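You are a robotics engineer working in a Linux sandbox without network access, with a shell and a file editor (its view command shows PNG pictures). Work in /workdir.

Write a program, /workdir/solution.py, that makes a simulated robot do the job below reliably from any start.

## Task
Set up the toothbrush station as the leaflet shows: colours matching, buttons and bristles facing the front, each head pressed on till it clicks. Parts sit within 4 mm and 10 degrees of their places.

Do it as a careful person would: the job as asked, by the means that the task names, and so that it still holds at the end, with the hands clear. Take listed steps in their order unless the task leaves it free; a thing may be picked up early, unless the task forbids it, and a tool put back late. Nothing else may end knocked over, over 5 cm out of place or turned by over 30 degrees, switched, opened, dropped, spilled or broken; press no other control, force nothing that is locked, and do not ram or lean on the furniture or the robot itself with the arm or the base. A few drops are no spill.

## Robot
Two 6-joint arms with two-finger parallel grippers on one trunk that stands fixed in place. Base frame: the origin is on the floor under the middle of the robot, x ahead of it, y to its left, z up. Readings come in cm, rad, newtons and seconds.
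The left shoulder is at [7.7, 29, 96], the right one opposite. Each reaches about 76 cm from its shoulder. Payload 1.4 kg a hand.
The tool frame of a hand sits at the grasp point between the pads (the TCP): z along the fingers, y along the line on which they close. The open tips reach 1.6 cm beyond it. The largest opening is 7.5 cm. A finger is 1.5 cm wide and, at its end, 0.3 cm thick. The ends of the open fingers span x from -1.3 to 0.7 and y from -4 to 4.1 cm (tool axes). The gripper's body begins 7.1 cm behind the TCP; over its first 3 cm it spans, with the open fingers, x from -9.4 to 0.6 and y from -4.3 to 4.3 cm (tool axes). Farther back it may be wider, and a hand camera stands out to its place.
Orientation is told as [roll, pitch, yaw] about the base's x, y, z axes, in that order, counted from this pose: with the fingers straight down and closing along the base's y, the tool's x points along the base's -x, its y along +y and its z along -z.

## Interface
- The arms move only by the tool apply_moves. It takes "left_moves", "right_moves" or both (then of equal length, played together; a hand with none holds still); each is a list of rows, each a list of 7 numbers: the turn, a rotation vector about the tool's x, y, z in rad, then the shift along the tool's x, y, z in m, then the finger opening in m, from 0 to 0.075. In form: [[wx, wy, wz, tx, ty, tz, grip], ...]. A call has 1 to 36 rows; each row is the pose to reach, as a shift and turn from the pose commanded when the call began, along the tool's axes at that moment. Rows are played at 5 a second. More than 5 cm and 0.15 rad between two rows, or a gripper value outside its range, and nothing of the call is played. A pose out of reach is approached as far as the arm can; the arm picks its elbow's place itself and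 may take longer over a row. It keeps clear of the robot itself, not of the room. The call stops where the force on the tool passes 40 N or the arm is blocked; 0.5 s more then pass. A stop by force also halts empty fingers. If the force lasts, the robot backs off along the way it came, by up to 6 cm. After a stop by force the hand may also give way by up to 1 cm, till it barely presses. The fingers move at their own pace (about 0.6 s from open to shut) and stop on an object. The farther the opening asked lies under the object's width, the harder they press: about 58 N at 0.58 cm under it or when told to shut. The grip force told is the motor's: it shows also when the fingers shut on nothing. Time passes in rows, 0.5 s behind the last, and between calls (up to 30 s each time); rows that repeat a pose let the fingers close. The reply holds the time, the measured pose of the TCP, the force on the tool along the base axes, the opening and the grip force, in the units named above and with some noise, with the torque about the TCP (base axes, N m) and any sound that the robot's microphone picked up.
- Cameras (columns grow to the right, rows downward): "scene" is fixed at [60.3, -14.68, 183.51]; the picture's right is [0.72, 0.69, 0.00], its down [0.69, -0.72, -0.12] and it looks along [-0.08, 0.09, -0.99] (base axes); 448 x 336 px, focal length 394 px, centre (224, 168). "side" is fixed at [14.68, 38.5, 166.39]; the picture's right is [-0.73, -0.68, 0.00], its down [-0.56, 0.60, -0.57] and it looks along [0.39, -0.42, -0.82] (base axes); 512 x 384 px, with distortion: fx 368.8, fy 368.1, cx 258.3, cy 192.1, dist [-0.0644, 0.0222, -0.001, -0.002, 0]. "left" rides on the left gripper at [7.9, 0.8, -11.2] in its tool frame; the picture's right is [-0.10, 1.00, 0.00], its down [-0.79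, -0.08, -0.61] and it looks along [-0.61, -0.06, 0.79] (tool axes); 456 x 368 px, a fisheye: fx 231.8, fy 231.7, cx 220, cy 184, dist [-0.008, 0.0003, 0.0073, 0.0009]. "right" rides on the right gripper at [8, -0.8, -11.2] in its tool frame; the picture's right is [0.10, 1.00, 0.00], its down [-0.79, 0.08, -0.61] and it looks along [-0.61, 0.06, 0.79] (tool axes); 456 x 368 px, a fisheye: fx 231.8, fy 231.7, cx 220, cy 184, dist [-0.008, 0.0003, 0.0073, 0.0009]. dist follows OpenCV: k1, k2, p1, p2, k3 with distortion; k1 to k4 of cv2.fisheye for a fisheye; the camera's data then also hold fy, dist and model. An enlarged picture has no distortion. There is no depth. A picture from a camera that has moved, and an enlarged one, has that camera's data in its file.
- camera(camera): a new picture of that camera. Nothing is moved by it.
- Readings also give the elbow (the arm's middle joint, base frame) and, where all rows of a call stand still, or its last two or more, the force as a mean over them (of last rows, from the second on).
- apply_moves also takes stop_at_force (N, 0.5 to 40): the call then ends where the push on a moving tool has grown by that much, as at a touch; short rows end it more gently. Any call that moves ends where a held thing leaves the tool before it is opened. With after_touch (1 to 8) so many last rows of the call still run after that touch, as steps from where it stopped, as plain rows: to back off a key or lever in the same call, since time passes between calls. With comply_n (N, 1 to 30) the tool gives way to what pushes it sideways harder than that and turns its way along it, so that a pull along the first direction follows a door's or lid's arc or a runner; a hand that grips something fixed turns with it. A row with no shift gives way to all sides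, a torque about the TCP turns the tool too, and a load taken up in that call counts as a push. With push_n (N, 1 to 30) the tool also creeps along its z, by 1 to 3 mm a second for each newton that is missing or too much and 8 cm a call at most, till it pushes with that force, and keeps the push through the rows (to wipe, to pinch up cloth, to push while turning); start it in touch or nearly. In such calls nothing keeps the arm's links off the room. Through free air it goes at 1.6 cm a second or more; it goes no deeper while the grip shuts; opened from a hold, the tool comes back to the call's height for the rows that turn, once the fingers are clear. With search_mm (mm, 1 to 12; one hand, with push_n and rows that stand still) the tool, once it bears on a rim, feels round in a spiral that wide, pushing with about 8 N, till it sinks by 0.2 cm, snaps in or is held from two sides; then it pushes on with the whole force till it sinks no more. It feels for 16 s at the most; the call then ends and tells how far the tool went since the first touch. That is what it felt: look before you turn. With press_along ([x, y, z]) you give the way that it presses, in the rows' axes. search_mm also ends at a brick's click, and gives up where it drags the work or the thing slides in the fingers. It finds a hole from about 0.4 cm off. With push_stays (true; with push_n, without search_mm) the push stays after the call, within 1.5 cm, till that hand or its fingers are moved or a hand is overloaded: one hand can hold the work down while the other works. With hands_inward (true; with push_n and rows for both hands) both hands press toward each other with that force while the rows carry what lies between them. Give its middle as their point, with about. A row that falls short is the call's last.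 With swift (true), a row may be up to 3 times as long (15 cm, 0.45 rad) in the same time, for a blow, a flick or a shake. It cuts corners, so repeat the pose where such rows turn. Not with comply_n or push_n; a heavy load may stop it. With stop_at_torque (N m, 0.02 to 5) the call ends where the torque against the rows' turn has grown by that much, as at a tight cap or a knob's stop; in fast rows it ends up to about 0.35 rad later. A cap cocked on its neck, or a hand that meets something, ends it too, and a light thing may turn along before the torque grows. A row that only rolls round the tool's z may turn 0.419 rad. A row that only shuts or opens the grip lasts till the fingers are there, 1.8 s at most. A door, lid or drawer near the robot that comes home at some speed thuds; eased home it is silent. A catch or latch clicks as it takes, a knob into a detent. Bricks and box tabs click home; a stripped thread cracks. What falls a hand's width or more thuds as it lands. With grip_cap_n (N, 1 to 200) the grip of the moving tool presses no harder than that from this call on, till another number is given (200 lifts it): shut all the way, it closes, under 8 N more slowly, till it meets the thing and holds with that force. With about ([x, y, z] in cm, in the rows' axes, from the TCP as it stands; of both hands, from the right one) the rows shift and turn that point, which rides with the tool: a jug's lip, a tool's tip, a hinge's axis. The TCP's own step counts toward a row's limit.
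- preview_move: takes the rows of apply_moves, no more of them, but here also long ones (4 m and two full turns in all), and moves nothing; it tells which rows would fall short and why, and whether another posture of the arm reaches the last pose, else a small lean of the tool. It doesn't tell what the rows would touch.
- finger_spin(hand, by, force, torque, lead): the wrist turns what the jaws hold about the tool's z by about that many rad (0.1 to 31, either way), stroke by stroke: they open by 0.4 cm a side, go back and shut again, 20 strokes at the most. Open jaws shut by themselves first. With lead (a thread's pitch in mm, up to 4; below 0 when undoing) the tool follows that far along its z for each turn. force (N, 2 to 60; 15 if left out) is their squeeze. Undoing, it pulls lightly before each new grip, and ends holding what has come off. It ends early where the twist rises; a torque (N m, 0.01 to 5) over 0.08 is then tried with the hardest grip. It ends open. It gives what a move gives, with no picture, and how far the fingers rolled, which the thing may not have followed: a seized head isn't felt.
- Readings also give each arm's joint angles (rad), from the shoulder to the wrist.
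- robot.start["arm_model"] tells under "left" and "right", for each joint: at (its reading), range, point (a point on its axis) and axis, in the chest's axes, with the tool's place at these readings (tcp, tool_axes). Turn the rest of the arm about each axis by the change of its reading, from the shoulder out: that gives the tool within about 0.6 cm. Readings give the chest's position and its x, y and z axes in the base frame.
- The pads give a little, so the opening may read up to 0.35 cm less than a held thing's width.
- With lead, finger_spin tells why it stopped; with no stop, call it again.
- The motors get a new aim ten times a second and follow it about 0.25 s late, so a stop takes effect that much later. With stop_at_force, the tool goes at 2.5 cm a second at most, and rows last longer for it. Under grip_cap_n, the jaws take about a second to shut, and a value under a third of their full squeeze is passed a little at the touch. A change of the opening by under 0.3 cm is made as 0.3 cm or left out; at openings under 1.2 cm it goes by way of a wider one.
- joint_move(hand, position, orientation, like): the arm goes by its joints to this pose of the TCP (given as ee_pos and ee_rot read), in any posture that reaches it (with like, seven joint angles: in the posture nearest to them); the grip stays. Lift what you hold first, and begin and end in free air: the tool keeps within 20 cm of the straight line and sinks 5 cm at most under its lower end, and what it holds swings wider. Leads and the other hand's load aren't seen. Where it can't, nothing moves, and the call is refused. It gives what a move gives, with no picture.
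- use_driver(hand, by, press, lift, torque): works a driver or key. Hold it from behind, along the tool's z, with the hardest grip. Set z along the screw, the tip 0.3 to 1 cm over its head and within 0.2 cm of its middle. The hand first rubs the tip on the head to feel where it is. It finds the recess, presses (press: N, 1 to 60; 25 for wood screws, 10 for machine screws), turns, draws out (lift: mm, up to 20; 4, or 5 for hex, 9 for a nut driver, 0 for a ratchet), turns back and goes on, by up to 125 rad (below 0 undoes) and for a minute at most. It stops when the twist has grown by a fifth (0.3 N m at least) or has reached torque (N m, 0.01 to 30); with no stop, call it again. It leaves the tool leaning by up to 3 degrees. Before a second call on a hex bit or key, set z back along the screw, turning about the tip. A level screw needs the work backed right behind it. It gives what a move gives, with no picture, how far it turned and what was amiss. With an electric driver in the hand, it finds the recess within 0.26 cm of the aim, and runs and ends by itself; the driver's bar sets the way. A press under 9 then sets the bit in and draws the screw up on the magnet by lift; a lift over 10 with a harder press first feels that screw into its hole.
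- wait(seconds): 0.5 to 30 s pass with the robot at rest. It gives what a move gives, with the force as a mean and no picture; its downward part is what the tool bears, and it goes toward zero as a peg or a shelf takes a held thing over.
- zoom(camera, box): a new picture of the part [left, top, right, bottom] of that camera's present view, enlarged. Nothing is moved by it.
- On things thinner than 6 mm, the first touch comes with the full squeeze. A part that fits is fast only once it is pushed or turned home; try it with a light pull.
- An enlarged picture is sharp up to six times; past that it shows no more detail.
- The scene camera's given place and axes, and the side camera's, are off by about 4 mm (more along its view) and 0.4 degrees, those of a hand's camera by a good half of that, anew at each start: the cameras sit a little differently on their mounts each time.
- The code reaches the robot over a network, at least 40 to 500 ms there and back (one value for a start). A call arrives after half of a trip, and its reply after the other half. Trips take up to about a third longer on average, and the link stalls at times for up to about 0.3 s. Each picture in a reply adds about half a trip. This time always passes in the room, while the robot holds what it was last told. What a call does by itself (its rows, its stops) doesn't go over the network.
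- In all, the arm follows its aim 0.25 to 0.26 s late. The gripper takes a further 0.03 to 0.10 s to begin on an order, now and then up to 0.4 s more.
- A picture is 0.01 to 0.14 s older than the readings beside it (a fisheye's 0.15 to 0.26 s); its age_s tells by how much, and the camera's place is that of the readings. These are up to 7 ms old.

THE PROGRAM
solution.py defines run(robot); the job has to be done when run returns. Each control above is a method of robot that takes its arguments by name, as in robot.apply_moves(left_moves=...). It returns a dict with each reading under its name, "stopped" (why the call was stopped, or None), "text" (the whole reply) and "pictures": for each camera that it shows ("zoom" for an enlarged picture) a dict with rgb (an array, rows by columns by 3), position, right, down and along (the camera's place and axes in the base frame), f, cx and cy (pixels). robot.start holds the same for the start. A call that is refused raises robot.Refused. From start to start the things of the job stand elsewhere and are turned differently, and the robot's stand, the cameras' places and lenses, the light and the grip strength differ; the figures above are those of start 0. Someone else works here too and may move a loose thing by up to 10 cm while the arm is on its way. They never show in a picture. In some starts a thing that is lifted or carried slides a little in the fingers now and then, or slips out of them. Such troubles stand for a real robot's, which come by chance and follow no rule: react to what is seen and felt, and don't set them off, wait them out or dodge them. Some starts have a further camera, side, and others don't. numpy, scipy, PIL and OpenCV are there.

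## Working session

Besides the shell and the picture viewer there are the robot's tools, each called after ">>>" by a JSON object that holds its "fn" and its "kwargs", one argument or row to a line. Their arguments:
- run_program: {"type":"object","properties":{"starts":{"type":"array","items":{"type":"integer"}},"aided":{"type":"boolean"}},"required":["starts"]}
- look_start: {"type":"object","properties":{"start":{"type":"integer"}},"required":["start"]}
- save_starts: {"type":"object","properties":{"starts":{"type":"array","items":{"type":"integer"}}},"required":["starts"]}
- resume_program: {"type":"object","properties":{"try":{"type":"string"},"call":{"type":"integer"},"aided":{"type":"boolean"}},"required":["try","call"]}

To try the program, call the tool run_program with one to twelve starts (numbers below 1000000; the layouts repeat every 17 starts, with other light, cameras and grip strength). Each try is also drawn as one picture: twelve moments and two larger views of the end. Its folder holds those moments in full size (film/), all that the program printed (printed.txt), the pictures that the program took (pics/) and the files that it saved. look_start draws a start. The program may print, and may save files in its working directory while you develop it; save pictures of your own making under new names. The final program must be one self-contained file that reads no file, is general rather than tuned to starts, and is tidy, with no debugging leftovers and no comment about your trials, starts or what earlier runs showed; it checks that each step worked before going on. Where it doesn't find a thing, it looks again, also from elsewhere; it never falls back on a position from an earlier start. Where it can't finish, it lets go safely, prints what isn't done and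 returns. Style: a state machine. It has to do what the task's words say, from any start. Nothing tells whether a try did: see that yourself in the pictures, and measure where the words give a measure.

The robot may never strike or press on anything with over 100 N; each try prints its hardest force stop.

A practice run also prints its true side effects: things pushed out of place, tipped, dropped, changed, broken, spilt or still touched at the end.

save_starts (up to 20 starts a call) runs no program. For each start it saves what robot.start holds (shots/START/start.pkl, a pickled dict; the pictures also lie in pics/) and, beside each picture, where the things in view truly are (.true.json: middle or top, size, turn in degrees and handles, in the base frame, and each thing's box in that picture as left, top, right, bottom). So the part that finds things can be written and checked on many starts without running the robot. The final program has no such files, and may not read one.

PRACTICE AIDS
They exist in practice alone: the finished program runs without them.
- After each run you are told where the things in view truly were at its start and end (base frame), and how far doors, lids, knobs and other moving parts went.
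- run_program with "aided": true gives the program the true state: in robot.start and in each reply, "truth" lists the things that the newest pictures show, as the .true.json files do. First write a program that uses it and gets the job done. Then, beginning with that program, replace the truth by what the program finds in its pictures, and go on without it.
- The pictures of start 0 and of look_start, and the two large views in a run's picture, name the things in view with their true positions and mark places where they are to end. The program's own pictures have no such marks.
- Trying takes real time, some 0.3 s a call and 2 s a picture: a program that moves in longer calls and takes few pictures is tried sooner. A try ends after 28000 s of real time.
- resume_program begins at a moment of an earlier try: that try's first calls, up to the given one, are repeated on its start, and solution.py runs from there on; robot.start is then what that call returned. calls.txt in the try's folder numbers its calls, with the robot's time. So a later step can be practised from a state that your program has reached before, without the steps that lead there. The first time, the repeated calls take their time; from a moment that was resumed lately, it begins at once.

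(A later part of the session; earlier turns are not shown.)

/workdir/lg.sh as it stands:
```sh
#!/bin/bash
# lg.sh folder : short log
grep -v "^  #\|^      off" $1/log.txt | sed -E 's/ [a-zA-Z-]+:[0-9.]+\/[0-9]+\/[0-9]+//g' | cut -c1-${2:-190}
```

>>> {"fn": "run_program", "kwargs": {
  "starts": [11,1,3,2,4,7,12,0],
  "aided": true
}}

```text
start 11: the program ran to its end; ended at 1655 s after 938 calls; force stops 0; side effects: none; picture: runs/021_start11/film.png
truly, at the start (base frame, cm): toothbrush handle middle [53.0, 41.4, 77.0], turned -90.0 degrees; name ring middle [47.0, -4.5, 76.5], turned -90.0 degrees; toothbrush handle middle [53.0, 35.2, 77.0], turned -90.0 degrees; name ring middle [59.0, -4.5, 76.5], turned -90.0 degrees; toothbrush handle middle [53.0, 47.6, 77.0], turned -90.0 degrees; name ring middle [53.0, -4.5, 76.5], turned -90.0 degrees; sand timer middle [38.7, -8.3, 75.1], turned -90.0 degrees; rinsing beaker middle [51.4, -16.6, 79.6], turned -103.0 degrees; brush head middle [58.8, -11.0, 78.9], turned -80.0 degrees; brush head middle [52.8, -11.0, 78.9], turned -98.0 degrees; brush head middle [46.8, -11.0, 78.9], turned -86.0 degrees; toothbrush station middle [52.0, 14.0, 76.7], turned -90.0 degrees; toothbrush board middle [53.0, 14.0, 75.4], turned -90.0 degrees
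truly, at the end (base frame, cm): toothbrush handle middle [52.6, 24.6, 84.3], turned -89.0 degrees; name ring middle [52.7, 24.6, 90.1], turned -86.0 degrees; toothbrush handle middle [52.7, 19.3, 84.3], turned -90.0 degrees; name ring middle [52.7, 19.3, 90.1], turned -146.0 degrees; toothbrush handle middle [52.7, 14.2, 84.3], turned -89.0 degrees; name ring middle [52.7, 14.1, 90.1], turned -39.0 degrees; sand timer middle [52.6, 9.5, 80.5], turned 120.0 degrees; rinsing beaker middle [52.7, 4.1, 80.6], turned -3.0 degrees; brush head middle [52.4, 14.2, 94.2], turned -88.0 degrees; brush head middle [52.5, 19.3, 94.2], turned -90.0 degrees; brush head middle [52.4, 24.6, 94.2], turned -89.0 degrees; toothbrush station middle [52.0, 14.0, 76.7], turned -90.0 degrees; toothbrush board middle [53.0, 14.0, 75.4], turned -90.0 degrees
Setback: the head for the teal handle has slipped
Setback: stopped in row 1 (left hand): the held thing left the tool; the commanded pose is now the measured one
Setback: stopped in row 11 (left hand): the held thing left the tool; the commanded pose is now the measured one
The station is set up.

start 1: the program ran to its end; ended at 1305 s after 720 calls; force stops 0; side effects: none; picture: runs/021_start1/film.png
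truly, at the start (base frame, cm): toothbrush handle middle [48.0, 36.4, 77.0], turned -90.0 degrees; name ring middle [42.0, -9.5, 76.5], turned -90.0 degrees; toothbrush handle middle [48.0, 30.2, 77.0], turned -90.0 degrees; name ring middle [54.0, -9.5, 76.5], turned -90.0 degrees; toothbrush handle middle [48.0, 42.6, 77.0], turned -90.0 degrees; name ring middle [48.0, -9.5, 76.5], turned -90.0 degrees; sand timer middle [35.4, -26.5, 78.3], turned 125.0 degrees; rinsing beaker middle [65.9, -30.4, 76.7], turned 87.0 degrees; brush head middle [53.8, -16.0, 78.9], turned -80.0 degrees; brush head middle [47.8, -16.0, 78.9], turned -98.0 degrees; brush head middle [41.8, -16.0, 78.9], turned -86.0 degrees; toothbrush station middle [47.0, 9.0, 76.7], turned -90.0 degrees; toothbrush board middle [48.0, 9.0, 75.4], turned -90.0 degrees
truly, at the end (base frame, cm): toothbrush handle middle [47.6, 19.5, 84.3], turned -90.0 degrees; name ring middle [47.6, 19.5, 90.1], turned -132.0 degrees; toothbrush handle middle [47.6, 14.3, 84.3], turned -91.0 degrees; name ring middle [47.6, 14.3, 90.1], turned -129.0 degrees; toothbrush handle middle [47.6, 9.1, 84.3], turned -90.0 degrees; name ring middle [47.5, 9.0, 90.1], turned -150.0 degrees; sand timer middle [47.7, 4.5, 80.5], turned -96.0 degrees; rinsing beaker middle [47.7, -1.0, 80.6], turned 143.0 degrees; brush head middle [47.4, 9.1, 94.2], turned -87.0 degrees; brush head middle [47.4, 19.5, 94.2], turned -94.0 degrees; brush head middle [47.4, 14.3, 94.2], turned -91.0 degrees; toothbrush station middle [47.0, 9.0, 76.7], turned -90.0 degrees; toothbrush board middle [48.0, 9.0, 75.4], turned -90.0 degrees
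Setback: the left arm did not get where it was sent
The station is set up.

start 3: the program ran to its end; ended at 1396 s after 669 calls; force stops 0; side effects: none; picture: runs/021_start3/film.png
truly, at the start (base frame, cm): toothbrush handle middle [43.0, 41.4, 77.0], turned -90.0 degrees; name ring middle [37.0, -4.5, 76.5], turned -90.0 degrees; toothbrush handle middle [43.0, 35.2, 77.0], turned -90.0 degrees; name ring middle [49.0, -4.5, 76.5], turned -90.0 degrees; toothbrush handle middle [43.0, 47.6, 77.0], turned -90.0 degrees; name ring middle [43.0, -4.5, 76.5], turned -90.0 degrees; sand timer middle [45.8, -17.1, 79.5], turned 89.0 degrees; rinsing beaker middle [29.4, -19.1, 78.4], turned -91.0 degrees; brush head middle [48.8, -11.0, 78.9], turned -80.0 degrees; brush head middle [42.8, -11.0, 78.9], turned -98.0 degrees; brush head middle [36.8, -11.0, 78.9], turned -86.0 degrees; toothbrush station middle [42.0, 14.0, 76.7], turned -90.0 degrees; toothbrush board middle [43.0, 14.0, 75.4], turned -90.0 degrees; toothbrush leaflet middle [73.0, 17.8, 87.3], turned -89.0 degrees
truly, at the end (base frame, cm): toothbrush handle middle [42.6, 24.4, 84.3], turned -91.0 degrees; name ring middle [42.6, 24.4, 90.1], turned -161.0 degrees; toothbrush handle middle [42.6, 19.3, 84.3], turned -86.0 degrees; name ring middle [42.6, 19.3, 90.1], turned -173.0 degrees; toothbrush handle middle [42.6, 14.0, 84.3], turned -91.0 degrees; name ring middle [42.6, 14.0, 90.1], turned -135.0 degrees; sand timer middle [42.7, 9.5, 80.5], turned 141.0 degrees; rinsing beaker middle [42.5, 4.0, 80.6], turned -73.0 degrees; brush head middle [42.4, 24.4, 94.2], turned -94.0 degrees; brush head middle [42.4, 19.3, 94.2], turned -85.0 degrees; brush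 head middle [42.4, 14.0, 94.2], turned -88.0 degrees; toothbrush station middle [42.0, 14.0, 76.7], turned -90.0 degrees; toothbrush board middle [43.0, 14.0, 75.4], turned -90.0 degrees
The station is set up.

start 2: the program did not end by itself; ended at 74 s after 51 calls; force stops 0; side effects: none; picture: runs/021_start2/film.png
truly, at the start (base frame, cm): toothbrush handle middle [48.0, 36.4, 77.0], turned -90.0 degrees; name ring middle [42.0, -9.5, 76.5], turned -90.0 degrees; toothbrush handle middle [48.0, 30.2, 77.0], turned -90.0 degrees; name ring middle [54.0, -9.5, 76.5], turned -90.0 degrees; toothbrush handle middle [48.0, 42.6, 77.0], turned -90.0 degrees; name ring middle [48.0, -9.5, 76.5], turned -90.0 degrees; sand timer middle [62.6, -9.9, 75.1], turned 91.0 degrees; rinsing beaker middle [46.9, -24.1, 79.6], turned 69.0 degrees; brush head middle [53.8, -16.0, 78.9], turned -80.0 degrees; brush head middle [47.8, -16.0, 78.9], turned -98.0 degrees; brush head middle [41.8, -16.0, 78.9], turned -86.0 degrees; bathroom door middle [0.0, 76.9, 99.9], turned to 0.0 degrees (shut 0.0, open 100.0)
truly, at the end (base frame, cm): toothbrush handle middle [48.0, 36.4, 77.0], turned -90.0 degrees; name ring middle [42.0, -9.5, 76.5], turned -90.0 degrees; toothbrush handle middle [48.0, 30.2, 77.0], turned -90.0 degrees; name ring middle [54.0, -9.5, 76.5], turned -90.0 degrees; toothbrush handle middle [48.0, 42.6, 77.0], turned -90.0 degrees; name ring middle [48.0, -9.5, 76.5], turned -90.0 degrees; sand timer middle [62.6, -9.9, 75.1], turned 91.0 degrees; rinsing beaker middle [46.9, -24.1, 79.6], turned 69.0 degrees; brush head middle [53.8, -16.0, 78.9], turned -80.0 degrees; brush head middle [47.8, -16.0, 78.9], turned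 -98.0 degrees; brush head middle [41.8, -16.0, 78.9], turned -86.0 degrees; toothbrush station middle [47.0, 9.0, 76.7], turned -90.0 degrees; toothbrush board middle [48.0, 9.0, 75.4], turned -90.0 degrees; toothbrush leaflet middle [76.2, 17.2, 87.3], turned -70.0 degrees
truly, parts that move: bathroom door turns from 0 (shut) to 100 (open) degrees: 0 at the start, 0 to 0 on the way, 0 at the end

start 4: the program ran to its end; ended at 1073 s after 493 calls; force stops 0; side effects: brush handle teal on the floor; picture: runs/021_start4/film.png
truly, at the start (base frame, cm): toothbrush handle middle [53.0, 26.4, 77.0], turned -90.0 degrees; name ring middle [47.0, -19.5, 76.5], turned -90.0 degrees; toothbrush handle middle [53.0, 20.2, 77.0], turned -90.0 degrees; name ring middle [59.0, -19.5, 76.5], turned -90.0 degrees; toothbrush handle middle [53.0, 32.6, 77.0], turned -90.0 degrees; name ring middle [53.0, -19.5, 76.5], turned -90.0 degrees; sand timer middle [68.0, -27.9, 75.1], turned 89.0 degrees; rinsing beaker middle [38.8, -26.3, 78.4], turned 46.0 degrees; brush head middle [58.8, -26.0, 78.9], turned -80.0 degrees; brush head middle [52.8, -26.0, 78.9], turned -98.0 degrees; brush head middle [46.8, -26.0, 78.9], turned -86.0 degrees; toothbrush station middle [52.0, -1.0, 76.7], turned -90.0 degrees; toothbrush board middle [53.0, -1.0, 75.4], turned -90.0 degrees
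truly, at the end (base frame, cm): toothbrush handle middle [20.8, 23.3, 1.3], turned 176.0 degrees; name ring middle [47.0, -19.5, 76.5], turned -90.0 degrees; toothbrush handle middle [52.7, 4.3, 84.3], turned -91.0 degrees; name ring middle [58.9, -19.5, 76.5], turned -90.0 degrees; toothbrush handle middle [52.7, -0.9, 84.3], turned -89.0 degrees; name ring middle [53.0, -19.5, 76.5], turned -90.0 degrees; sand timer middle [68.0, -27.9, 75.1], turned 89.0 degrees; rinsing beaker middle [38.8, -26.3, 78.4], turned 46.0 degrees; brush head middle [58.8, -26.0, 78.9], turned -80.0 degrees; brush head middle [52.8, -26.0, 78.9], turned -98.0 degrees; brush head middle [46.8, -26.0, 78.9], turned -86.0 degrees; toothbrush station middle [52.0, -1.0, 76.7], turned -90.0 degrees; toothbrush board middle [53.0, -1.0, 75.4], turned -90.0 degrees
Setback: stopped in row 9 (left hand): the held thing left the tool; the commanded pose is now the measured one
Setback: stopped in row 11 (left hand): the held thing left the tool; the commanded pose is now the measured one
Setback: a move was out of the right arm's reach
Setback: a move was out of the right arm's reach
Setback: a move was out of the right arm's reach
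Setback: a move was out of the right arm's reach
Setback: a move was out of the right arm's reach
Setback: a move was out of the right arm's reach
Setback: a move was out of the right arm's reach
Setback: a move was out of the right arm's reach
Setback: a move was out of the right arm's reach
Setback: a move was out of the right arm's reach
Setback: a move was out of the right arm's reach
Setback: a move was out of the right arm's reach
Setback: a move was out of the right arm's reach
Setback: a move was out of the right arm's reach
Setback: a move was out of the right arm's reach
Not done: teal handle, ring for the teal handle, ring for the pink handle, ring for the yellow handle, head for the teal handle, head for the pink handle, head for the yellow handle, timer, beaker

start 7: the program ran to its end; ended at 1773 s after 784 calls; force stops 0; side effects: none; picture: runs/021_start7/film.png
truly, at the start (base frame, cm): toothbrush handle middle [48.0, 26.4, 77.0], turned -90.0 degrees; name ring middle [42.0, -19.5, 76.5], turned -90.0 degrees; toothbrush handle middle [48.0, 20.2, 77.0], turned -90.0 degrees; name ring middle [54.0, -19.5, 76.5], turned -90.0 degrees; toothbrush handle middle [48.0, 32.6, 77.0], turned -90.0 degrees; name ring middle [48.0, -19.5, 76.5], turned -90.0 degrees; sand timer middle [34.2, -31.4, 78.3], turned -40.0 degrees; rinsing beaker middle [66.8, -29.3, 76.7], turned -84.0 degrees; brush head middle [53.8, -26.0, 78.9], turned -80.0 degrees; brush head middle [47.8, -26.0, 78.9], turned -98.0 degrees; brush head middle [41.8, -26.0, 78.9], turned -86.0 degrees; bathroom door middle [0.0, 66.9, 99.9], turned to 0.0 degrees (shut 0.0, open 100.0)
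truly, at the end (base frame, cm): toothbrush handle middle [47.7, 9.5, 84.3], turned -91.0 degrees; name ring middle [47.6, 9.4, 90.1], turned -72.0 degrees; toothbrush handle middle [47.6, 4.2, 84.3], turned -90.0 degrees; name ring middle [47.6, 4.2, 90.1], turned -70.0 degrees; toothbrush handle middle [47.6, -1.0, 84.3], turned -90.0 degrees; name ring middle [47.6, -1.0, 90.1], turned -15.0 degrees; sand timer middle [47.7, -5.5, 80.5], turned 116.0 degrees; rinsing beaker middle [47.7, -11.0, 80.6], turned 38.0 degrees; brush head middle [47.4, -1.0, 94.2], turned -89.0 degrees; brush head middle [47.4, 4.2, 94.2], turned -87.0 degrees; brush head middle [47.5, 9.5, 94.2], turned -89.0 degrees; toothbrush station middle [47.0, -1.0, 76.7], turned -90.0 degrees; toothbrush board middle [48.0, -1.0, 75.4], turned -90.0 degrees
truly, parts that move: bathroom door turns from 0 (shut) to 100 (open) degrees: 0 at the start, 0 to 0 on the way, 0 at the end
Setback: stopped in row 6 (right hand): the held thing left the tool; the commanded pose is now the measured one
The station is set up.

start 12: the program ran to its end; ended at 1984 s after 932 calls; force stops 0; side effects: none; picture: runs/021_start12/film.png
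truly, at the start (base frame, cm): toothbrush handle middle [48.0, 31.4, 77.0], turned -90.0 degrees; name ring middle [42.0, -14.5, 76.5], turned -90.0 degrees; toothbrush handle middle [48.0, 25.2, 77.0], turned -90.0 degrees; name ring middle [54.0, -14.5, 76.5], turned -90.0 degrees; toothbrush handle middle [48.0, 37.6, 77.0], turned -90.0 degrees; name ring middle [48.0, -14.5, 76.5], turned -90.0 degrees; sand timer middle [33.0, -11.8, 75.1], turned -91.0 degrees; rinsing beaker middle [66.2, -17.2, 76.7], turned -91.0 degrees; brush head middle [53.8, -21.0, 78.9], turned -80.0 degrees; brush head middle [47.8, -21.0, 78.9], turned -98.0 degrees; brush head middle [41.8, -21.0, 78.9], turned -86.0 degrees; bathroom door middle [0.0, 71.9, 99.9], turned to 0.0 degrees (shut 0.0, open 100.0)
truly, at the end (base frame, cm): toothbrush handle middle [47.6, 14.4, 84.3], turned -95.0 degrees; name ring middle [47.6, 14.4, 90.1], turned -149.0 degrees; toothbrush handle middle [47.6, 9.2, 84.3], turned -90.0 degrees; name ring middle [47.6, 9.3, 90.1], turned -70.0 degrees; toothbrush handle middle [47.6, 4.1, 84.3], turned -79.0 degrees; name ring middle [47.6, 4.1, 90.1], turned -127.0 degrees; sand timer middle [47.6, -0.5, 80.5], turned -93.0 degrees; rinsing beaker middle [47.7, -6.0, 80.6], turned -110.0 degrees; brush head middle [47.8, 4.2, 94.2], turned 101.0 degrees; brush head middle [47.4, 9.2, 94.2], turned -86.0 degrees; brush head middle [47.4, 14.5, 94.2], turned -95.0 degrees; toothbrush station middle [47.0, 4.0, 76.7], turned -90.0 degrees; toothbrush board middle [48.0, 4.0, 75.4], turned -90.0 degrees
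truly, parts that move: bathroom door turns from 0 (shut) to 100 (open) degrees: 0 at the start, 0 to 0 on the way, 0 at the end
Setback: stopped in row 24 (left hand): the held thing left the tool; the commanded pose is now the measured one
The station is set up.

start 0: the simulator could not run this start; take another
```

```bash
cd /workdir; tail -22 runs/021_start2/log.txt | cut -c1-220; cat runs/021_start2/printed.txt | tail; tail -3 runs/021_start2/calls.txt; ls runs/021_start0 2>/dev/null | head
```

```text
v014 #30 r f394 hand 0.03 0.09 *station:1.00/1/23 board:0.95/1/19 
  #31 t46 r n10 d25.13 g7.50  [ 31.91 -30.02 105.13] F [-0.5  0.3 -0.6] op 7.49 0.1   
  #32 t49 l n10 d20.97 g7.50  [38.5  27.64 90.17] F [-0.6  0.6  1.2] op 7.49 0.0   
  #33 t50 r n1 d0.00 g0.00 {'seconds': 0.7} [ 31.86 -30.01 105.15] F [-0.4  0.6 -0.9] op 7.49 0.0   
v015 #34 l f214 hand 0.32 0.48 *station:1.00/2/70 board:0.95/1/37 
v016 #35 l f364 hand 0.02 0.06 *station:1.00/1/124 board:0.97/2/36 
  #36 t53 l n5 d6.78 g7.50  [43.56 30.69 94.16] F [-2.9  1.  -1.3] op 7.49 0.1   
  #37 t55 r n1 d0.00 g0.00 {'seconds': 0.7} [ 31.86 -30.02 105.17] F [0.  0.7 0.4] op 7.49 0.1   
v017 #38 l f214 hand 0.11 0.36 *station:1.00/1/57 board:0.82/2/34 
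v018 #39 l f428 hand 0.07 0.16 *station:0.89/2/45 board:1.00/2/41 
  #40 t60 l n17 d5.07 g7.50  [40.84 33.97 91.21] F [ 1.3  0.8 -0.8] op 7.49 0.1   
  #41 t62 r n1 d0.00 g0.00 {'seconds': 0.7} [ 31.88 -30.03 105.19] F [ 1.2 -0.3  0.4] op 7.49 0.2   
v019 #42 l f212 hand 0.18 0.22 *station:0.94/2/71 board:0.98/2/47 
v020 #43 l f413 hand 0.03 0.09 *station:0.99/2/113 board:1.00/2/62 
  #44 t65 l n6 d10.03 g7.50  [31.91 34.12 94.19] F [1.3 0.9 0.1] op 7.49 0.1   
  #45 t67 r n1 d0.00 g0.00 {'seconds': 0.7} [ 31.88 -30.03 105.2 ] F [-0.7  1.  -0.7] op 7.49 0.1   
v021 #46 l f214 hand 0.06 0.28 *station:0.96/2/77 board:0.91/2/43 
v022 #47 l f434 hand 0.00 0.00 *station:0.00/0/0 board:0.53/2/17 
  #48 t72 l n15 d12.61 g7.50  [42.52 29.59 90.68] F [0.  0.7 0.7] op 7.49 0.1   
  #49 t73 r n1 d0.00 g0.00 {'seconds': 0.7} [ 31.87 -30.03 105.21] F [-0.7  0.4 -0.2] op 7.49 0.0   
v023 #50 l f213 hand 0.07 0.05 *station:1.00/1/58 board:0.88/1/34 
v024 #51 l f391 hand 0.04 0.07 *station:0.92/2/38 board:1.00/1/26 
49 73.1 s wait
50 73.4 s zoom
51 74.1 s zoom
log.txt
pics
printed.txt
s001.pkl
s001.png
s002.pkl
s002.png
s003.pkl
s003.png
s004.pkl
```

```bash
cd /workdir; ./lg.sh runs/021_start4 170 | sed -n '/== PLAN/,$p' | head -120
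```

```text
== PLAN #92  cpu102 real747
   plan yH left h5.2 p100 y0 (array([39.93, 25.11, 75.  ]), array([-0.22, -0.98,  0.  ]))
== FETCH #92 yH cpu110 real765
v038 #96 l f491 hand 0.06 0.21 *yH:0.98/2/236 yH d[-0.  -0.1  0.1] T[-1  0  1] yaw -84/0 tilt 90/90
v039 #100 l f436 hand 0.10 0.10 *yH:0.97/2/249 yH d[-0.  -0.   0.1] T[-1  0  1] yaw -85/0 tilt 90/90
v040 #107 l f463 hand 0.09 0.11 *yH:0.97/1/211 yH d[-0.8  0.3 -0.8] T[-1  1  1] yaw -99/0 tilt 91/91
   held [-0.89 -0.01  5.47] planned [-0.9   0.    5.24] [ 0.01 -0.46  0.69]
== STAGE #107 yH cpu111 real786
v041 #110 l f291 hand 0.23 0.27 *yH:0.96/1/136 yH d[1.3 2.4 0.1] T[0 0 0] yaw -12/-103 tilt 90/90
== SEARCH #120 yH cpu112 real802
v042 #123 l f444 hand 0.15 0.28 *yH:0.93/1/160 yH d[-1.2  1.1  0.3] T[ 0  0 -1] yaw -15/-103 tilt 90/90
    yH True [38.02 17.2  75.04] [-0.22 -0.98  0.01] [ 0.18 -0.05 -0.98]
== PLAN #123  cpu114 real810
   plan yH left h8.2 p55 y-10 None
== FETCH #123 yH cpu115 real811
v043 #126 l f397 hand 0.09 0.14 *yH:0.99/2/224 yH d[0.  0.  0.3] T[0 0 0] yaw -13/-103 tilt 90/90
v044 #130 l f326 hand 0.13 0.15 *yH:0.94/3/196 yH d[ 0.  -0.   0.2] T[0 0 0] yaw -13/-103 tilt 90/90
v045 #137 l f338 hand 0.03 0.17 *yH:0.94/2/154 yH d[-0.3 -1.3 -0.7] T[0 1 1] yaw -14/-103 tilt 90/90
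   held [-0.99  0.13  8.14] planned [-1.01  0.18  8.22] [0.05 0.31 2.27]
== CARRY #137 yH cpu117 real826
== ALIGN #139 yH cpu118 real836
v046 #141 l f306 hand 0.24 0.10 *station:1.00/2/127 *yH:0.82/2/110 yH d[ 0.1 -2.2 -0.9] T[ 1 -2  0] yaw 0/1 tilt 1/1
v047 #142 r f541 hand 0.23 0.11 *station:0.94/2/133 *yH:0.89/3/91 yH d[-0.9  0.1  0.2] T[ 0 -1  0] yaw 0/1 tilt 0/1
   misfit [0.31 3.09 0.47] [-3.12  0.22 30.88] doubt 0.42  True
== INSERT #142 yH cpu119 real841
   misfit [ 0.13 -0.02  0.12] [ 1.09  0.71 -0.22] doubt 0.83  True
== RELEASE #161 yH cpu119 real863
v048 #166 l f423 hand 0.17 0.17 *station:1.00/3/143 *yH:0.92/2/208 yH d[ 1.1 -0.1  0.2] T[ 0 -1  1] yaw 0/1 tilt 0/0
v049 #167 r f654 hand 0.04 0.05 *station:1.00/1/161 *yH:0.89/1/105 yH d[-0.2  0.1  0.1] T[ 0 -1  1] yaw 0/1 tilt 0/0
   misfit [0.07 0.04 0.13] [0.7  0.   0.37] doubt 0.44  True
== PLAN #167  cpu120 real871
   plan pH left h5.3 p95 y0 (array([37.31, 28.26, 75.1 ]), array([ 0.1, -1. ,  0. ]))
== FETCH #167 pH cpu123 real880
v050 #171 l f482 hand 0.04 0.10 *pH:0.96/2/234 pH d[-0.   0.1 -0.1] T[-1  0  0] yaw -89/0 tilt 90/90
v051 #175 l f419 hand 0.13 0.13 *pH:0.97/2/242 pH d[-0.   0.  -0.1] T[-1  0  0] yaw -89/0 tilt 90/90
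v052 #182 l f457 hand 0.14 0.23 *pH:0.98/1/208 pH d[-1.   0.1 -1.6] T[-1  0  0] yaw -100/0 tilt 91/91
   held [-0.94 -0.01  5.19] planned [-0.85  0.    5.33] [0.01 0.41 0.64]
== STAGE #182 pH cpu125 real898
v053 #185 l f289 hand 0.21 0.15 *pH:0.93/5/136 pH d[-0.4  2.3 -2.5] T[0 0 1] yaw 26/-85 tilt 91/91
== SEARCH #196 pH cpu125 real913
v054 #199 l f455 hand 0.14 0.16 *pH:0.89/2/145 pH d[-5.2 -1.8  0.1] T[ 0  0 -1] yaw 4/-85 tilt 90/90
    pH True [37.66 20.02 75.1 ] [ 0.09 -1.    0.01] [ 0.55  0.05 -0.84]
== PLAN #199  cpu128 real919
   plan pH left h8.1 p60 y-30 None
== FETCH #199 pH cpu130 real921
v055 #202 l f385 hand 0.08 0.06 *pH:0.88/1/198 pH d[-0.1 -0.1  0.1] T[ 0  0 -1] yaw 5/-85 tilt 90/90
v056 #206 l f325 hand 0.15 0.10 *pH:0.78/3/178 pH d[ 0. -0.  0.] T[ 0  0 -1] yaw 5/-85 tilt 90/90
v057 #213 l f338 hand 0.02 0.06 *pH:0.89/3/126 pH d[ 0.3 -1.6 -0.4] T[0 1 1] yaw 5/-85 tilt 90/90
   held [-0.87  0.5   8.01] planned [-0.9   0.52  8.1 ] [ 0.27  0.37 -1.01]
== CARRY #213 pH cpu131 real935
== ALIGN #215 pH cpu134 real948
v058 #217 l f304 hand 0.11 0.14 *station:1.00/2/117 *pH:0.93/1/90 pH d[ 0.  -1.2  0.4] T[ 0 -1  1] yaw 1/0 tilt 1/1
v059 #218 r f541 hand 0.22 0.16 *station:0.94/2/121 *pH:0.91/2/110 pH d[ 0.  -0.1 -0.1] T[ 0 -1  1] yaw 1/0 tilt 1/1
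   misfit [0.43 3.02 1.07] [-2.88  3.27 30.25] doubt 0.42  True
== INSERT #218 pH cpu135 real952
   misfit [ 0.1  -0.    0.09] [ 0.34 -0.96 -0.05] doubt 0.77  True
== RELEASE #237 pH cpu135 real973
v060 #242 l f413 hand 0.02 0.09 *station:1.00/1/148 *pH:0.93/2/179 pH d[1.  0.1 0.2] T[ 0 -1  1] yaw -1/-1 tilt 0/0
v061 #243 r f657 hand 0.03 0.02 *station:1.00/1/131 *pH:0.83/1/164 pH d[ 0.1 -0.1  0. ] T[ 0 -1  1] yaw -1/-1 tilt 0/0
   misfit [0.09 0.02 0.1 ] [0.93 0.06 0.21] doubt 0.42  True
== PLAN #243  cpu136 real980
   plan tH left h5.3 p95 y0 (array([37.11, 32.77, 75.11]), array([ 0.13, -0.99,  0.  ]))
== FETCH #243 tH cpu138 real983
v062 #247 l f488 hand 0.03 0.08 *tH:0.97/1/236 tH d[ 0. -0. -0.] T[-1  0  0] yaw -87/0 tilt 90/90
v063 #251 l f415 hand 0.13 0.10 *tH:0.88/3/242 tH d[ 0. -0. -0.] T[-1  0  0] yaw -87/0 tilt 90/90
v064 #258 l f457 hand 0.01 0.03 *tH:0.90/1/211 tH d[-0.1 -0.1  0.1] T[1 1 1] yaw -98/0 tilt 91/91
   held [-0.95  0.01  5.27] planned [-0.85  0.    5.33] [-0.05  0.13  0.26]
== STAGE #258 tH cpu139 real1000
v065 #261 l f287 hand 0.00 0.00 *tH:0.96/1/135 tH d[ 0.1  0.1 -0. ] T[ 0 -1  0] yaw 3/-83 tilt 90/90
== SEARCH #272 tH cpu139 real1016
v066 #275 l f453 hand 0.01 0.06 *tH:0.98/2/162 tH d[-2.3  1.   1.1] T[0 0 0] yaw 6/-83 tilt 90/90
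    tH True [37.81 24.82 75.22] [ 0.12 -0.99  0.  ] [ 0.2   0.02 -0.98]
== PLAN #275  cpu142 real1021
   plan tH left h8.1 p60 y-10 None
== FETCH #275 tH cpu143 real1023
v067 #278 l f386 hand 0.10 0.04 *tH:0.99/2/213 tH d[-0.2 -0.7 -0.1] T[0 0 0] yaw 6/-83 tilt 90/90
v068 #282 l f316 hand 0.09 0.04 *tH:0.96/3/177 tH d[ 0.   0.7 -0.2] T[0 0 0] yaw 7/-83 tilt 90/90
v069 #289 l f340 hand 0.01 0.02 *tH:0.87/1/169 tH d[ 0.1 -0.4 -0.4] T[0 1 2] yaw 5/-84 tilt 90/90
   held [-1.16  0.18  8.2 ] planned [-1.02  0.18  8.1 ] [0.12 0.41 1.36]
== CARRY #289 tH cpu144 real1038
!!!! SETBACK stopped in row 9 (left hand): the held thing left the tool; the commanded pose is now the measured one
== RECOVER #290 tH cpu145 real1044
== SEARCH #294 tH cpu145 real1048
v070 #298 r f213 hand 0.09 0.11 *station:0.95/1/75 
v071 #299 r f520 hand 0.07 0.06 *station:0.00/0/0 
v072 #302 r f212 hand 0.12 0.20 *station:0.99/1/69 
v073 #303 r f861 hand 0.13 0.16 *station:0.00/0/0 
v074 #307 l f212 hand 0.06 0.03 *station:0.98/1/44 
v075 #308 l f407 hand 0.06 0.05 *station:1.00/2/37 
v076 #311 l f214 hand 0.06 0.14 *station:0.89/1/57 
v077 #312 l f410 hand 0.03 0.04 *station:1.00/1/54 
    tH False [39.9  28.15 75.62] [ 0.22 -0.97  0.  ] [-0.2  -0.04 -0.98]
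== SEARCH #312 tH cpu150 real1073
v078 #315 l f384 hand 0.07 0.25 *tH:0.96/1/120 tH d[ 2.6 -0.6 -4.1] T[0 0 0] yaw -164/103 tilt 91/90
v079 #318 l f492 hand 0.02 0.01 *tH:0.92/1/119 tH d[0.2 0.5 0.3] T[1 0 0] yaw 13/103 tilt 91/90
v080 #322 r f637 hand 0.18 0.09 *tH:0.95/1/156 tH d[-1.   0.4 -0.3] T[0 1 0] yaw -166/103 tilt 90/90
    tH True [40.07 28.18 75.24] [ 0.24 -0.97 -0.01] [-0.36 -0.09  0.93]
== PLAN #322  cpu156 real1093
   plan tH left h5.9 p65 y-200 None
== FETCH #322 tH cpu158 real1095
v081 #326 l f406 hand 0.08 0.09 *tH:0.99/1/147 tH d[-0.1 -0.1  0.1] T[-1  1  0] yaw -165/103 tilt 90/90
v082 #330 l f348 hand 0.00 0.00 *tH:0.97/1/101 tH d[0. 0. 0.] T[-1  1  0] yaw -165/103 tilt 90/90
v083 #337 l f360 hand 0.00 0.00 *tH:0.98/0/49 tH d[ 0.1 -0.4  0. ] T[0 1 1] yaw -171/104 tilt 89/90
   held [ 0.79 -0.3   5.8 ] planned [ 0.97 -0.35  5.88] [-0.21 -1.04 -1.32]
== CARRY #337 tH cpu161 real1120
!!!! SETBACK stopped in row 11 (left hand): the held thing left the tool; the commanded pose is now the measured one
== RECOVER #338 tH cpu162 real1124
== SEARCH #342 tH cpu162 real1127
v084 #346 r f212 hand 0.21 0.19 *station:1.00/2/86 
v085 #347 r f367 hand 0.01 0.03 *station:1.00/1/43 
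v086 #350 r f214 hand 0.14 0.11 *station:0.96/2/76 
v087 #351 r f397 hand 0.03 0.03 *station:1.00/1/76 
v088 #355 l f211 hand 0.02 0.07 *station:0.97/1/33 
v089 #356 l f407 hand 0.04 0.05 *station:0.98/1/41 
v090 #359 l f212 hand 0.12 0.11 *station:0.93/1/58 
v091 #360 l f403 hand 0.01 0.03 *station:1.00/1/75 
    tH False [50.12  9.56 80.1 ] [ 0.82 -0.02 -0.58] [ 0.28 -0.86  0.42]
== SEARCH #360 tH cpu167 real1154
v092 #363 l f455 hand 0.10 0.17 *tH:0.12/3/111 tH d[-0. -0.  0.] T[-23  50 -41] yaw -73/-1 tilt 125/0
v093 #367 r f212 hand 0.12 0.12 *station:1.00/1/61 
```

```bash
cd /workdir; for s in 4 11 7 12; do echo "#### $s"; grep -B4 -A3 "left the tool;.*$\|has slipped" runs/021_start$s/log.txt | grep -v "^      off" | sed -E 's/ [a-zA-Z-]+:[0-9.]+\/[0-9]+\/[0-9]+//g' | cut -c1-200; done; dmesg 2>/dev/null | tail -5; free -m
```

```text
#### 4
  #288 t606 r n1 d0.00 g0.00 {'seconds': 0.7} [ 28.27 -42.96 105.  ] F [ 0.8 -0.8 -0.4] op 7.49 0.1   
v069 #289 l f340 hand 0.01 0.02 *tH:0.87/1/169 tH d[ 0.1 -0.4 -0.4] T[0 1 2] yaw 5/-84 tilt 90/90
   held [-1.16  0.18  8.2 ] planned [-1.02  0.18  8.1 ] [0.12 0.41 1.36]
== CARRY #289 tH cpu144 real1038
  #290 t613 l n27 d22.11 g0.00  [38.45 21.87 83.42] F [ 0.3  1.1 -0.7] op 0.0 2.0 STOP stopped in row 9 (left hand): the held thing left the tool; the commanded p  
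!!!! SETBACK stopped in row 9 (left hand): the held thing left the tool; the commanded pose is now the measured one
== RECOVER #290 tH cpu145 real1044
  #291 t614 l n4 d0.00 g0.00  [38.45 21.9  83.41] F [0.8 0.1 0.2] op 0.0 2.0   
  #292 t617 l n9 d4.68 g0.00  [37.34 20.54 87.54] F [-0.1  0.1  0.1] op 0.0 1.6   
--
  #336 t724 r n1 d0.00 g0.00 {'seconds': 0.7} [ 28.52 -43.08 105.04] F [ 0.2 -0.5  0.5] op 7.49 0.0   
v083 #337 l f360 hand 0.00 0.00 *tH:0.98/0/49 tH d[ 0.1 -0.4  0. ] T[0 1 1] yaw -171/104 tilt 89/90
   held [ 0.79 -0.3   5.8 ] planned [ 0.97 -0.35  5.88] [-0.21 -1.04 -1.32]
== CARRY #337 tH cpu161 real1120
  #338 t730 l n23 d24.85 g0.00  [42.46 20.27 81.82] F [-1.3  0.1  0.4] op 0.0 0.9 STOP stopped in row 11 (left hand): the held thing left the tool; the commanded   
!!!! SETBACK stopped in row 11 (left hand): the held thing left the tool; the commanded pose is now the measured one
== RECOVER #338 tH cpu162 real1124
  #339 t732 l n4 d0.00 g0.00  [42.43 20.22 81.84] F [-0.5  0.   0.4] op 0.0 0.8  {'heard': 'thud'} TEXT : [4.11, -28.9, 122.11] | left joints allow a turn about the tool's z of: [0.873, -3.316] | ches
  #340 t734 l n9 d4.71 g0.00  [42.6  21.45 86.08] F [ 0.5 -0.2 -1. ] op 0.0 0.5   
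#### 11
  #512 t940 l n2 d0.00 g0.00 {'grip_cap_n': 200} [ 45.97 -12.71  79.17] F [0.2 0.1 0.6] op 1.27 54.1   
  #513 t942 l n7 d3.06 g0.00  [ 45.98 -12.49  82.34] F [-0.1  1.3 -1. ] op 1.33 0.1   
  #514 t943 r n1 d0.00 g0.00 {'seconds': 0.7} [ 32.01 -30.33 105.1 ] F [ 0.2 -0.5 -0.3] op 7.5 0.0   
v131 #515 l f663 hand 0.11 0.21 *head-t:0.64/5/45 head-t d[ -0.1   0.2 -24. ] T[-43  13  37] yaw 3/-15 tilt 8/94
!!!! SETBACK the head for the teal handle has slipped
== RECOVER #515 head-t cpu188 real1310
  #516 t945 l n4 d0.00 g0.00  [ 45.89 -12.49  82.24] F [-0.4  0.1  0.5] op 0.0 41.8 STOP stopped in row 1 (left hand): the held thing left the tool; the commanded p  
!!!! SETBACK stopped in row 1 (left hand): the held thing left the tool; the commanded pose is now the measured one
== RECOVER #516 head-t cpu188 real1311
  #517 t947 l n4 d0.00 g0.00  [ 45.89 -12.49  82.24] F [ 1.2 -0.4 -0.1] op 0.0 41.8   
  #518 t949 l n9 d4.68 g0.00  [ 43.91 -11.71  86.14] F [ 2.2 -3.2 -0.1] op 0.0 41.8   
--
  #700 t1256 r n1 d0.00 g0.00 {'seconds': 0.7} [ 31.99 -30.03 105.3 ] F [ 0.   0.4 -0.4] op 2.62 0.0   
v170 #701 l f731 hand 0.03 0.04 *head-t:0.94/3/69 head-t d[0.5 0.8 0.2] T[ 0  1 -2] yaw -145/71 tilt 93/94
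   held [-1.43  0.06  2.  ] planned [-1.43  0.    2.17] [-0.2   0.77 -1.94]
== CARRY #701 head-t cpu222 real1562
  #702 t1260 l n24 d23.19 g0.00  [43.84 24.4  84.09] F [ 1.3  0.1 -0.5] op 0.0 41.2 STOP stopped in row 11 (left hand): the held thing left the tool; the commanded   
!!!! SETBACK stopped in row 11 (left hand): the held thing left the tool; the commanded pose is now the measured one
== RECOVER #702 head-t cpu222 real1565
  #703 t1261 l n4 d0.00 g0.00  [43.88 24.43 84.06] F [-0.7  0.3 -0.2] op 0.0 41.3   
  #704 t1264 l n9 d4.64 g0.00  [42.14 25.44 88.  ] F [ 0.4 -0.8 -0.4] op 0.0 41.7   
#### 7
  #395 t922 r n1 d0.00 g0.00 {'seconds': 0.7} [ 41.93 -26.12  79.89] F [-0.2 -0.4 -1.8] op 1.3 51.2   
v099 #396 r f593 hand 0.09 0.16 *head-t:0.97/1/36 head-t d[-0.4  0.7 -0.4] T[ 2  0 -1] yaw 2/4 tilt 1/1
   held [-0.27 -0.1   2.09] planned [-0.36 -0.13  1.96] [ 0.22 -0.82  1.95]
== CARRY #396 head-t cpu170 real1218
  #397 t927 r n21 d38.98 g0.00  [ 46.59 -20.83  87.2 ] F [-0.8 -0.6  0.4] op 0.0 37.1 STOP stopped in row 6 (right hand): the held thing left the tool; the commanded   
!!!! SETBACK stopped in row 6 (right hand): the held thing left the tool; the commanded pose is now the measured one
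== RECOVER #397 head-t cpu170 real1222
  #398 t929 l n4 d0.00 g3.80  [ 28.46  17.25 105.02] F [ 0.2  0.2 -0.8] op 3.82 0.1   
  #399 t931 r n4 d0.00 g0.00  [ 46.54 -20.86  87.2 ] F [-0.6  0.7  0.4] op 0.0 37.3   
#### 12
  #206 t513 r n1 d0.00 g0.00 {'seconds': 0.7} [ 30.13 -38.82 105.06] F [0.  0.8 1.2] op 7.51 0.1   
v058 #207 l f397 hand 0.04 0.02 *yH:0.93/5/129 yH d[ 2.2 -0.   0.9] T[-1  0  0] yaw -95/0 tilt 90/90
   held [-0.88 -0.15  5.68] planned [-0.96 -0.17  5.66] [ 0.04 -0.47 -0.35]
== CARRY #207 yH cpu128 real943
  #208 t526 l n29 d34.71 g0.00  [51.06  3.25 93.32] F [ 0.3  0.2 -0.3] op 0.0 45.7 STOP stopped in row 24 (left hand): the held thing left the tool; the commanded  {'heard': 'thud'} TEXT : [-0.0, -0.0
!!!! SETBACK stopped in row 24 (left hand): the held thing left the tool; the commanded pose is now the measured one
== RECOVER #208 yH cpu133 real956
  #209 t528 l n4 d0.00 g0.00  [51.1   3.27 93.39] F [-0.4  0.1  0.1] op 0.0 45.8   
  #210 t531 l n9 d4.57 g0.00  [46.84  2.51 94.45] F [ 1.3 -0.8 -0.4] op 0.0 46.0   
               total        used        free      shared  buff/cache   available
Mem:            3984         355        3092          13         768        3629
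Swap:              0           0           0
```

View /workdir/runs/021_start4/film.png

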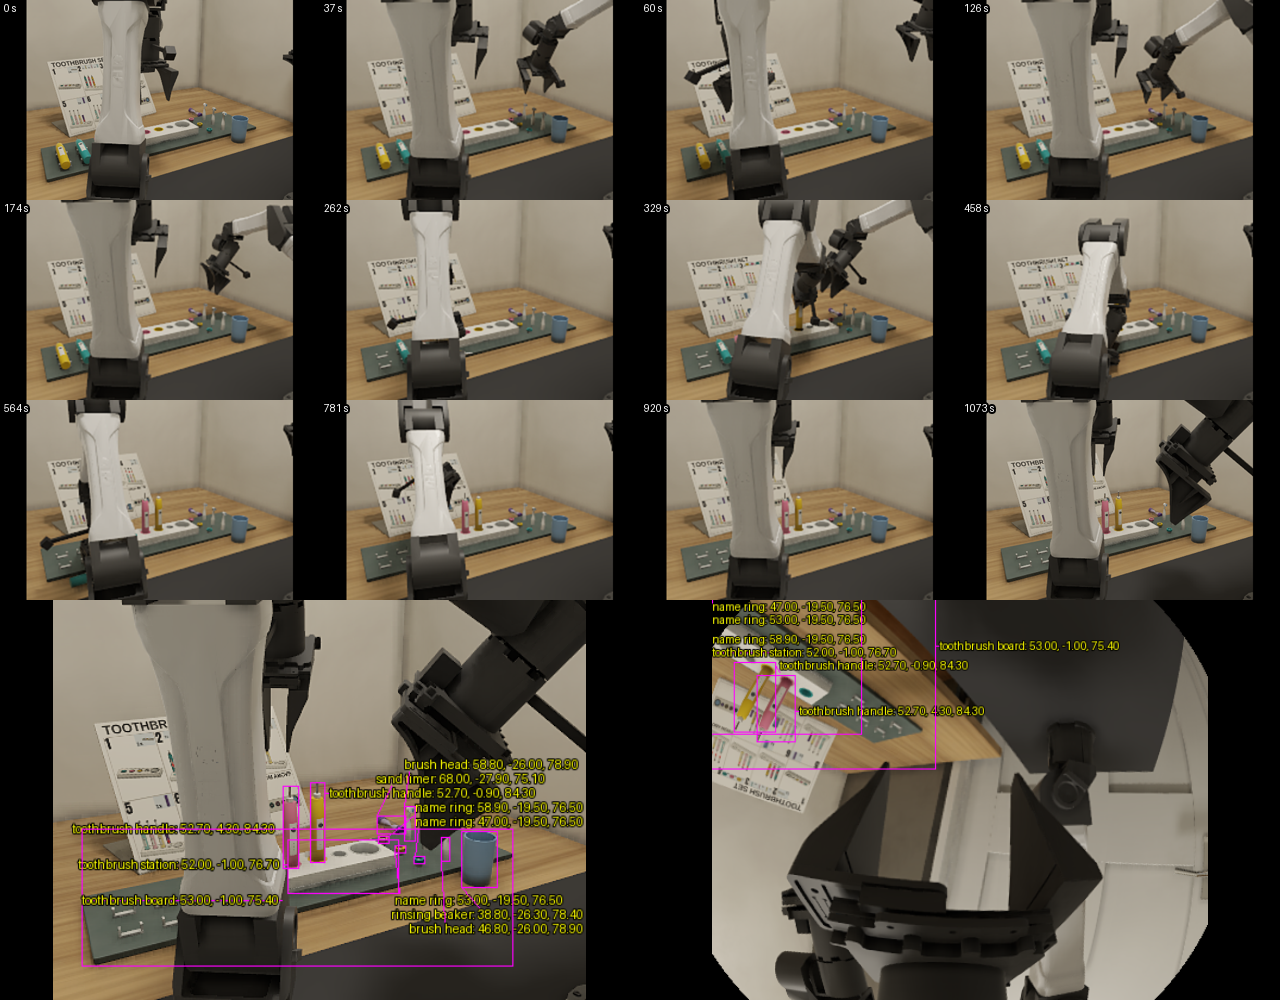

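```bash
cd /workdir; grep -m3 -B3 -A8 "out of the right" runs/021_start4/log.txt | cut -c1-330 | head -50; echo; grep -B8 -A6 "did not get where" runs/021_start1/log.txt | cut -c1-230
```

```text
v129 #449 r f411 hand 0.02 0.04 *station:1.00/1/72 board:0.94/1/66 
  #450 t1004 r n17 d26.85 g7.50  [15.82  8.48 99.66] F [ 0.4 -2.  -0.8] op 7.49 0.1   
  #451 t1006 r n17 d7.41 g7.50  [  8.67  10.62 102.35] F [-0.1 -2.3 -1.4] op 7.49 0.0  {'right hand out of reach, approached as far as the arm can': "row 4 (row 4: the arm would meet the robot's body; short by 2.1 cm and 0.035 rad)"} 
!!!! SETBACK a move was out of the right arm's reach
== RECOVER #451 tH cpu215 real1323
  #452 t1007 l n4 d0.00 g2.00  [ 28.41  16.94 105.58] F [ 0.3 -0.7 -0.2] op 2.02 0.0   
  #453 t1009 r n4 d0.00 g7.50  [  8.74  10.49 102.33] F [ 0.3 -2.1 -1.6] op 7.49 0.1   
== SEARCH #453 tH cpu215 real1325
    tH False [54.44 13.12 75.86] [ 0.55  0.69 -0.46] [-0.8   0.29 -0.52]
== SEARCH #453 tH cpu216 real1326
  #454 t1011 r n25 d57.51 g7.50  [  8.74  10.5  102.34] F [ 0.7 -1.  -1.1] op 7.49 0.2  {'right hand out of reach, approached as far as the arm can': "row 1 (row 1: the arm would meet the robot's body; short by 1.5 cm and 0.017 rad)"} 
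!!!! SETBACK a move was out of the right arm's reach
== RECOVER #454 tH cpu216 real1327
  #455 t1013 l n4 d0.00 g2.00  [ 28.4   16.94 105.58] F [0.8 0.7 0.3] op 2.02 0.1   
  #456 t1015 r n4 d0.00 g7.50  [  8.75  10.51 102.35] F [ 1.3 -0.4 -1.2] op 7.49 0.1   
== SEARCH #456 tH cpu216 real1328
  #457 t1016 r n25 d57.37 g7.50  [  8.75  10.51 102.35] F [ 0.7 -1.6 -0.1] op 7.49 0.1  {'right hand out of reach, approached as far as the arm can': "row 1 (row 1: the arm would meet the robot's body; short by 1.5 cm and 0.017 rad)"} 
!!!! SETBACK a move was out of the right arm's reach
== RECOVER #457 tH cpu216 real1329
  #458 t1018 l n4 d0.00 g2.00  [ 28.4   16.93 105.58] F [-0.1 -0.4 -0.6] op 2.02 0.0   
  #459 t1019 r n4 d0.00 g7.50  [  8.75  10.52 102.35] F [ 0.  -0.2 -0.1] op 7.49 0.0   
== SEARCH #459 tH cpu216 real1331
  #460 t1021 r n25 d57.38 g7.50  [  8.75  10.52 102.35] F [ 0.5 -1.7  0.1] op 7.49 0.0  {'right hand out of reach, approached as far as the arm can': "row 1 (row 1: the arm would meet the robot's body; short by 1.5 cm and 0.017 rad)"} 
!!!! SETBACK a move was out of the right arm's reach
== RECOVER #460 tH cpu216 real1331
  #461 t1022 l n4 d0.00 g2.00  [ 28.4   16.94 105.58] F [ 0.2  0.6 -0.8] op 2.02 0.1   

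  #166 t325 r n18 d51.15 g7.50  [ 31.42 -34.32 105.15] F [ 1.  -0.5  1.7] op 7.5 0.2   
  #167 t334 l n17 d20.39 g4.60  [55.39 31.31 92.16] F [-2.4  0.9 -0.7] op 4.62 0.0   
  #168 t339 l n18 d13.62 g4.60  [47.48 29.46 81.11] F [-5.5 -1.1  0.1] op 4.62 0.0   
  #169 t340 r n1 d0.00 g0.00 {'seconds': 0.7} [ 31.33 -34.35 105.13] F [1.3 0.2 0.7] op 7.5 0.1   
v053 #170 l f409 hand 0.10 0.21 station:0.72/1/29 board:1.00/2/20 *pH:0.99/2/220 pH d[0. 0. 0.] T[-1  0  0] yaw -91/0 tilt 90/90
  #171 t345 l n4 d1.59 g4.60  [45.25 29.71 80.75] F [ 2.2 -0.7 -1.1] op 4.62 0.0   
  #172 t348 l n6 d3.76 g4.60 {'stop_at_force': 18} [42.8  30.06 78.45] F [-1.  -0.7 -0.2] op 4.62 0.0   
  #173 t349 l n2 d1.81 g4.60  [42.33 30.11 79.1 ] F [-3.5  0.2 -0.3] op 4.62 0.0   
!!!! SETBACK the left arm did not get where it was sent
== RECOVER #173 pH cpu116 real856
  #174 t350 l n4 d0.00 g4.60  [42.36 30.1  79.09] F [-3.4  0.   0.4] op 4.62 0.1   
  #175 t352 r n4 d0.00 g7.50  [ 31.31 -34.34 105.13] F [ 0.3 -0.2 -0.2] op 7.5 0.1   
== PLAN #175  cpu116 real857
   plan pH left h5.7 p75 y20 None
== FETCH #175 pH cpu117 real859
```

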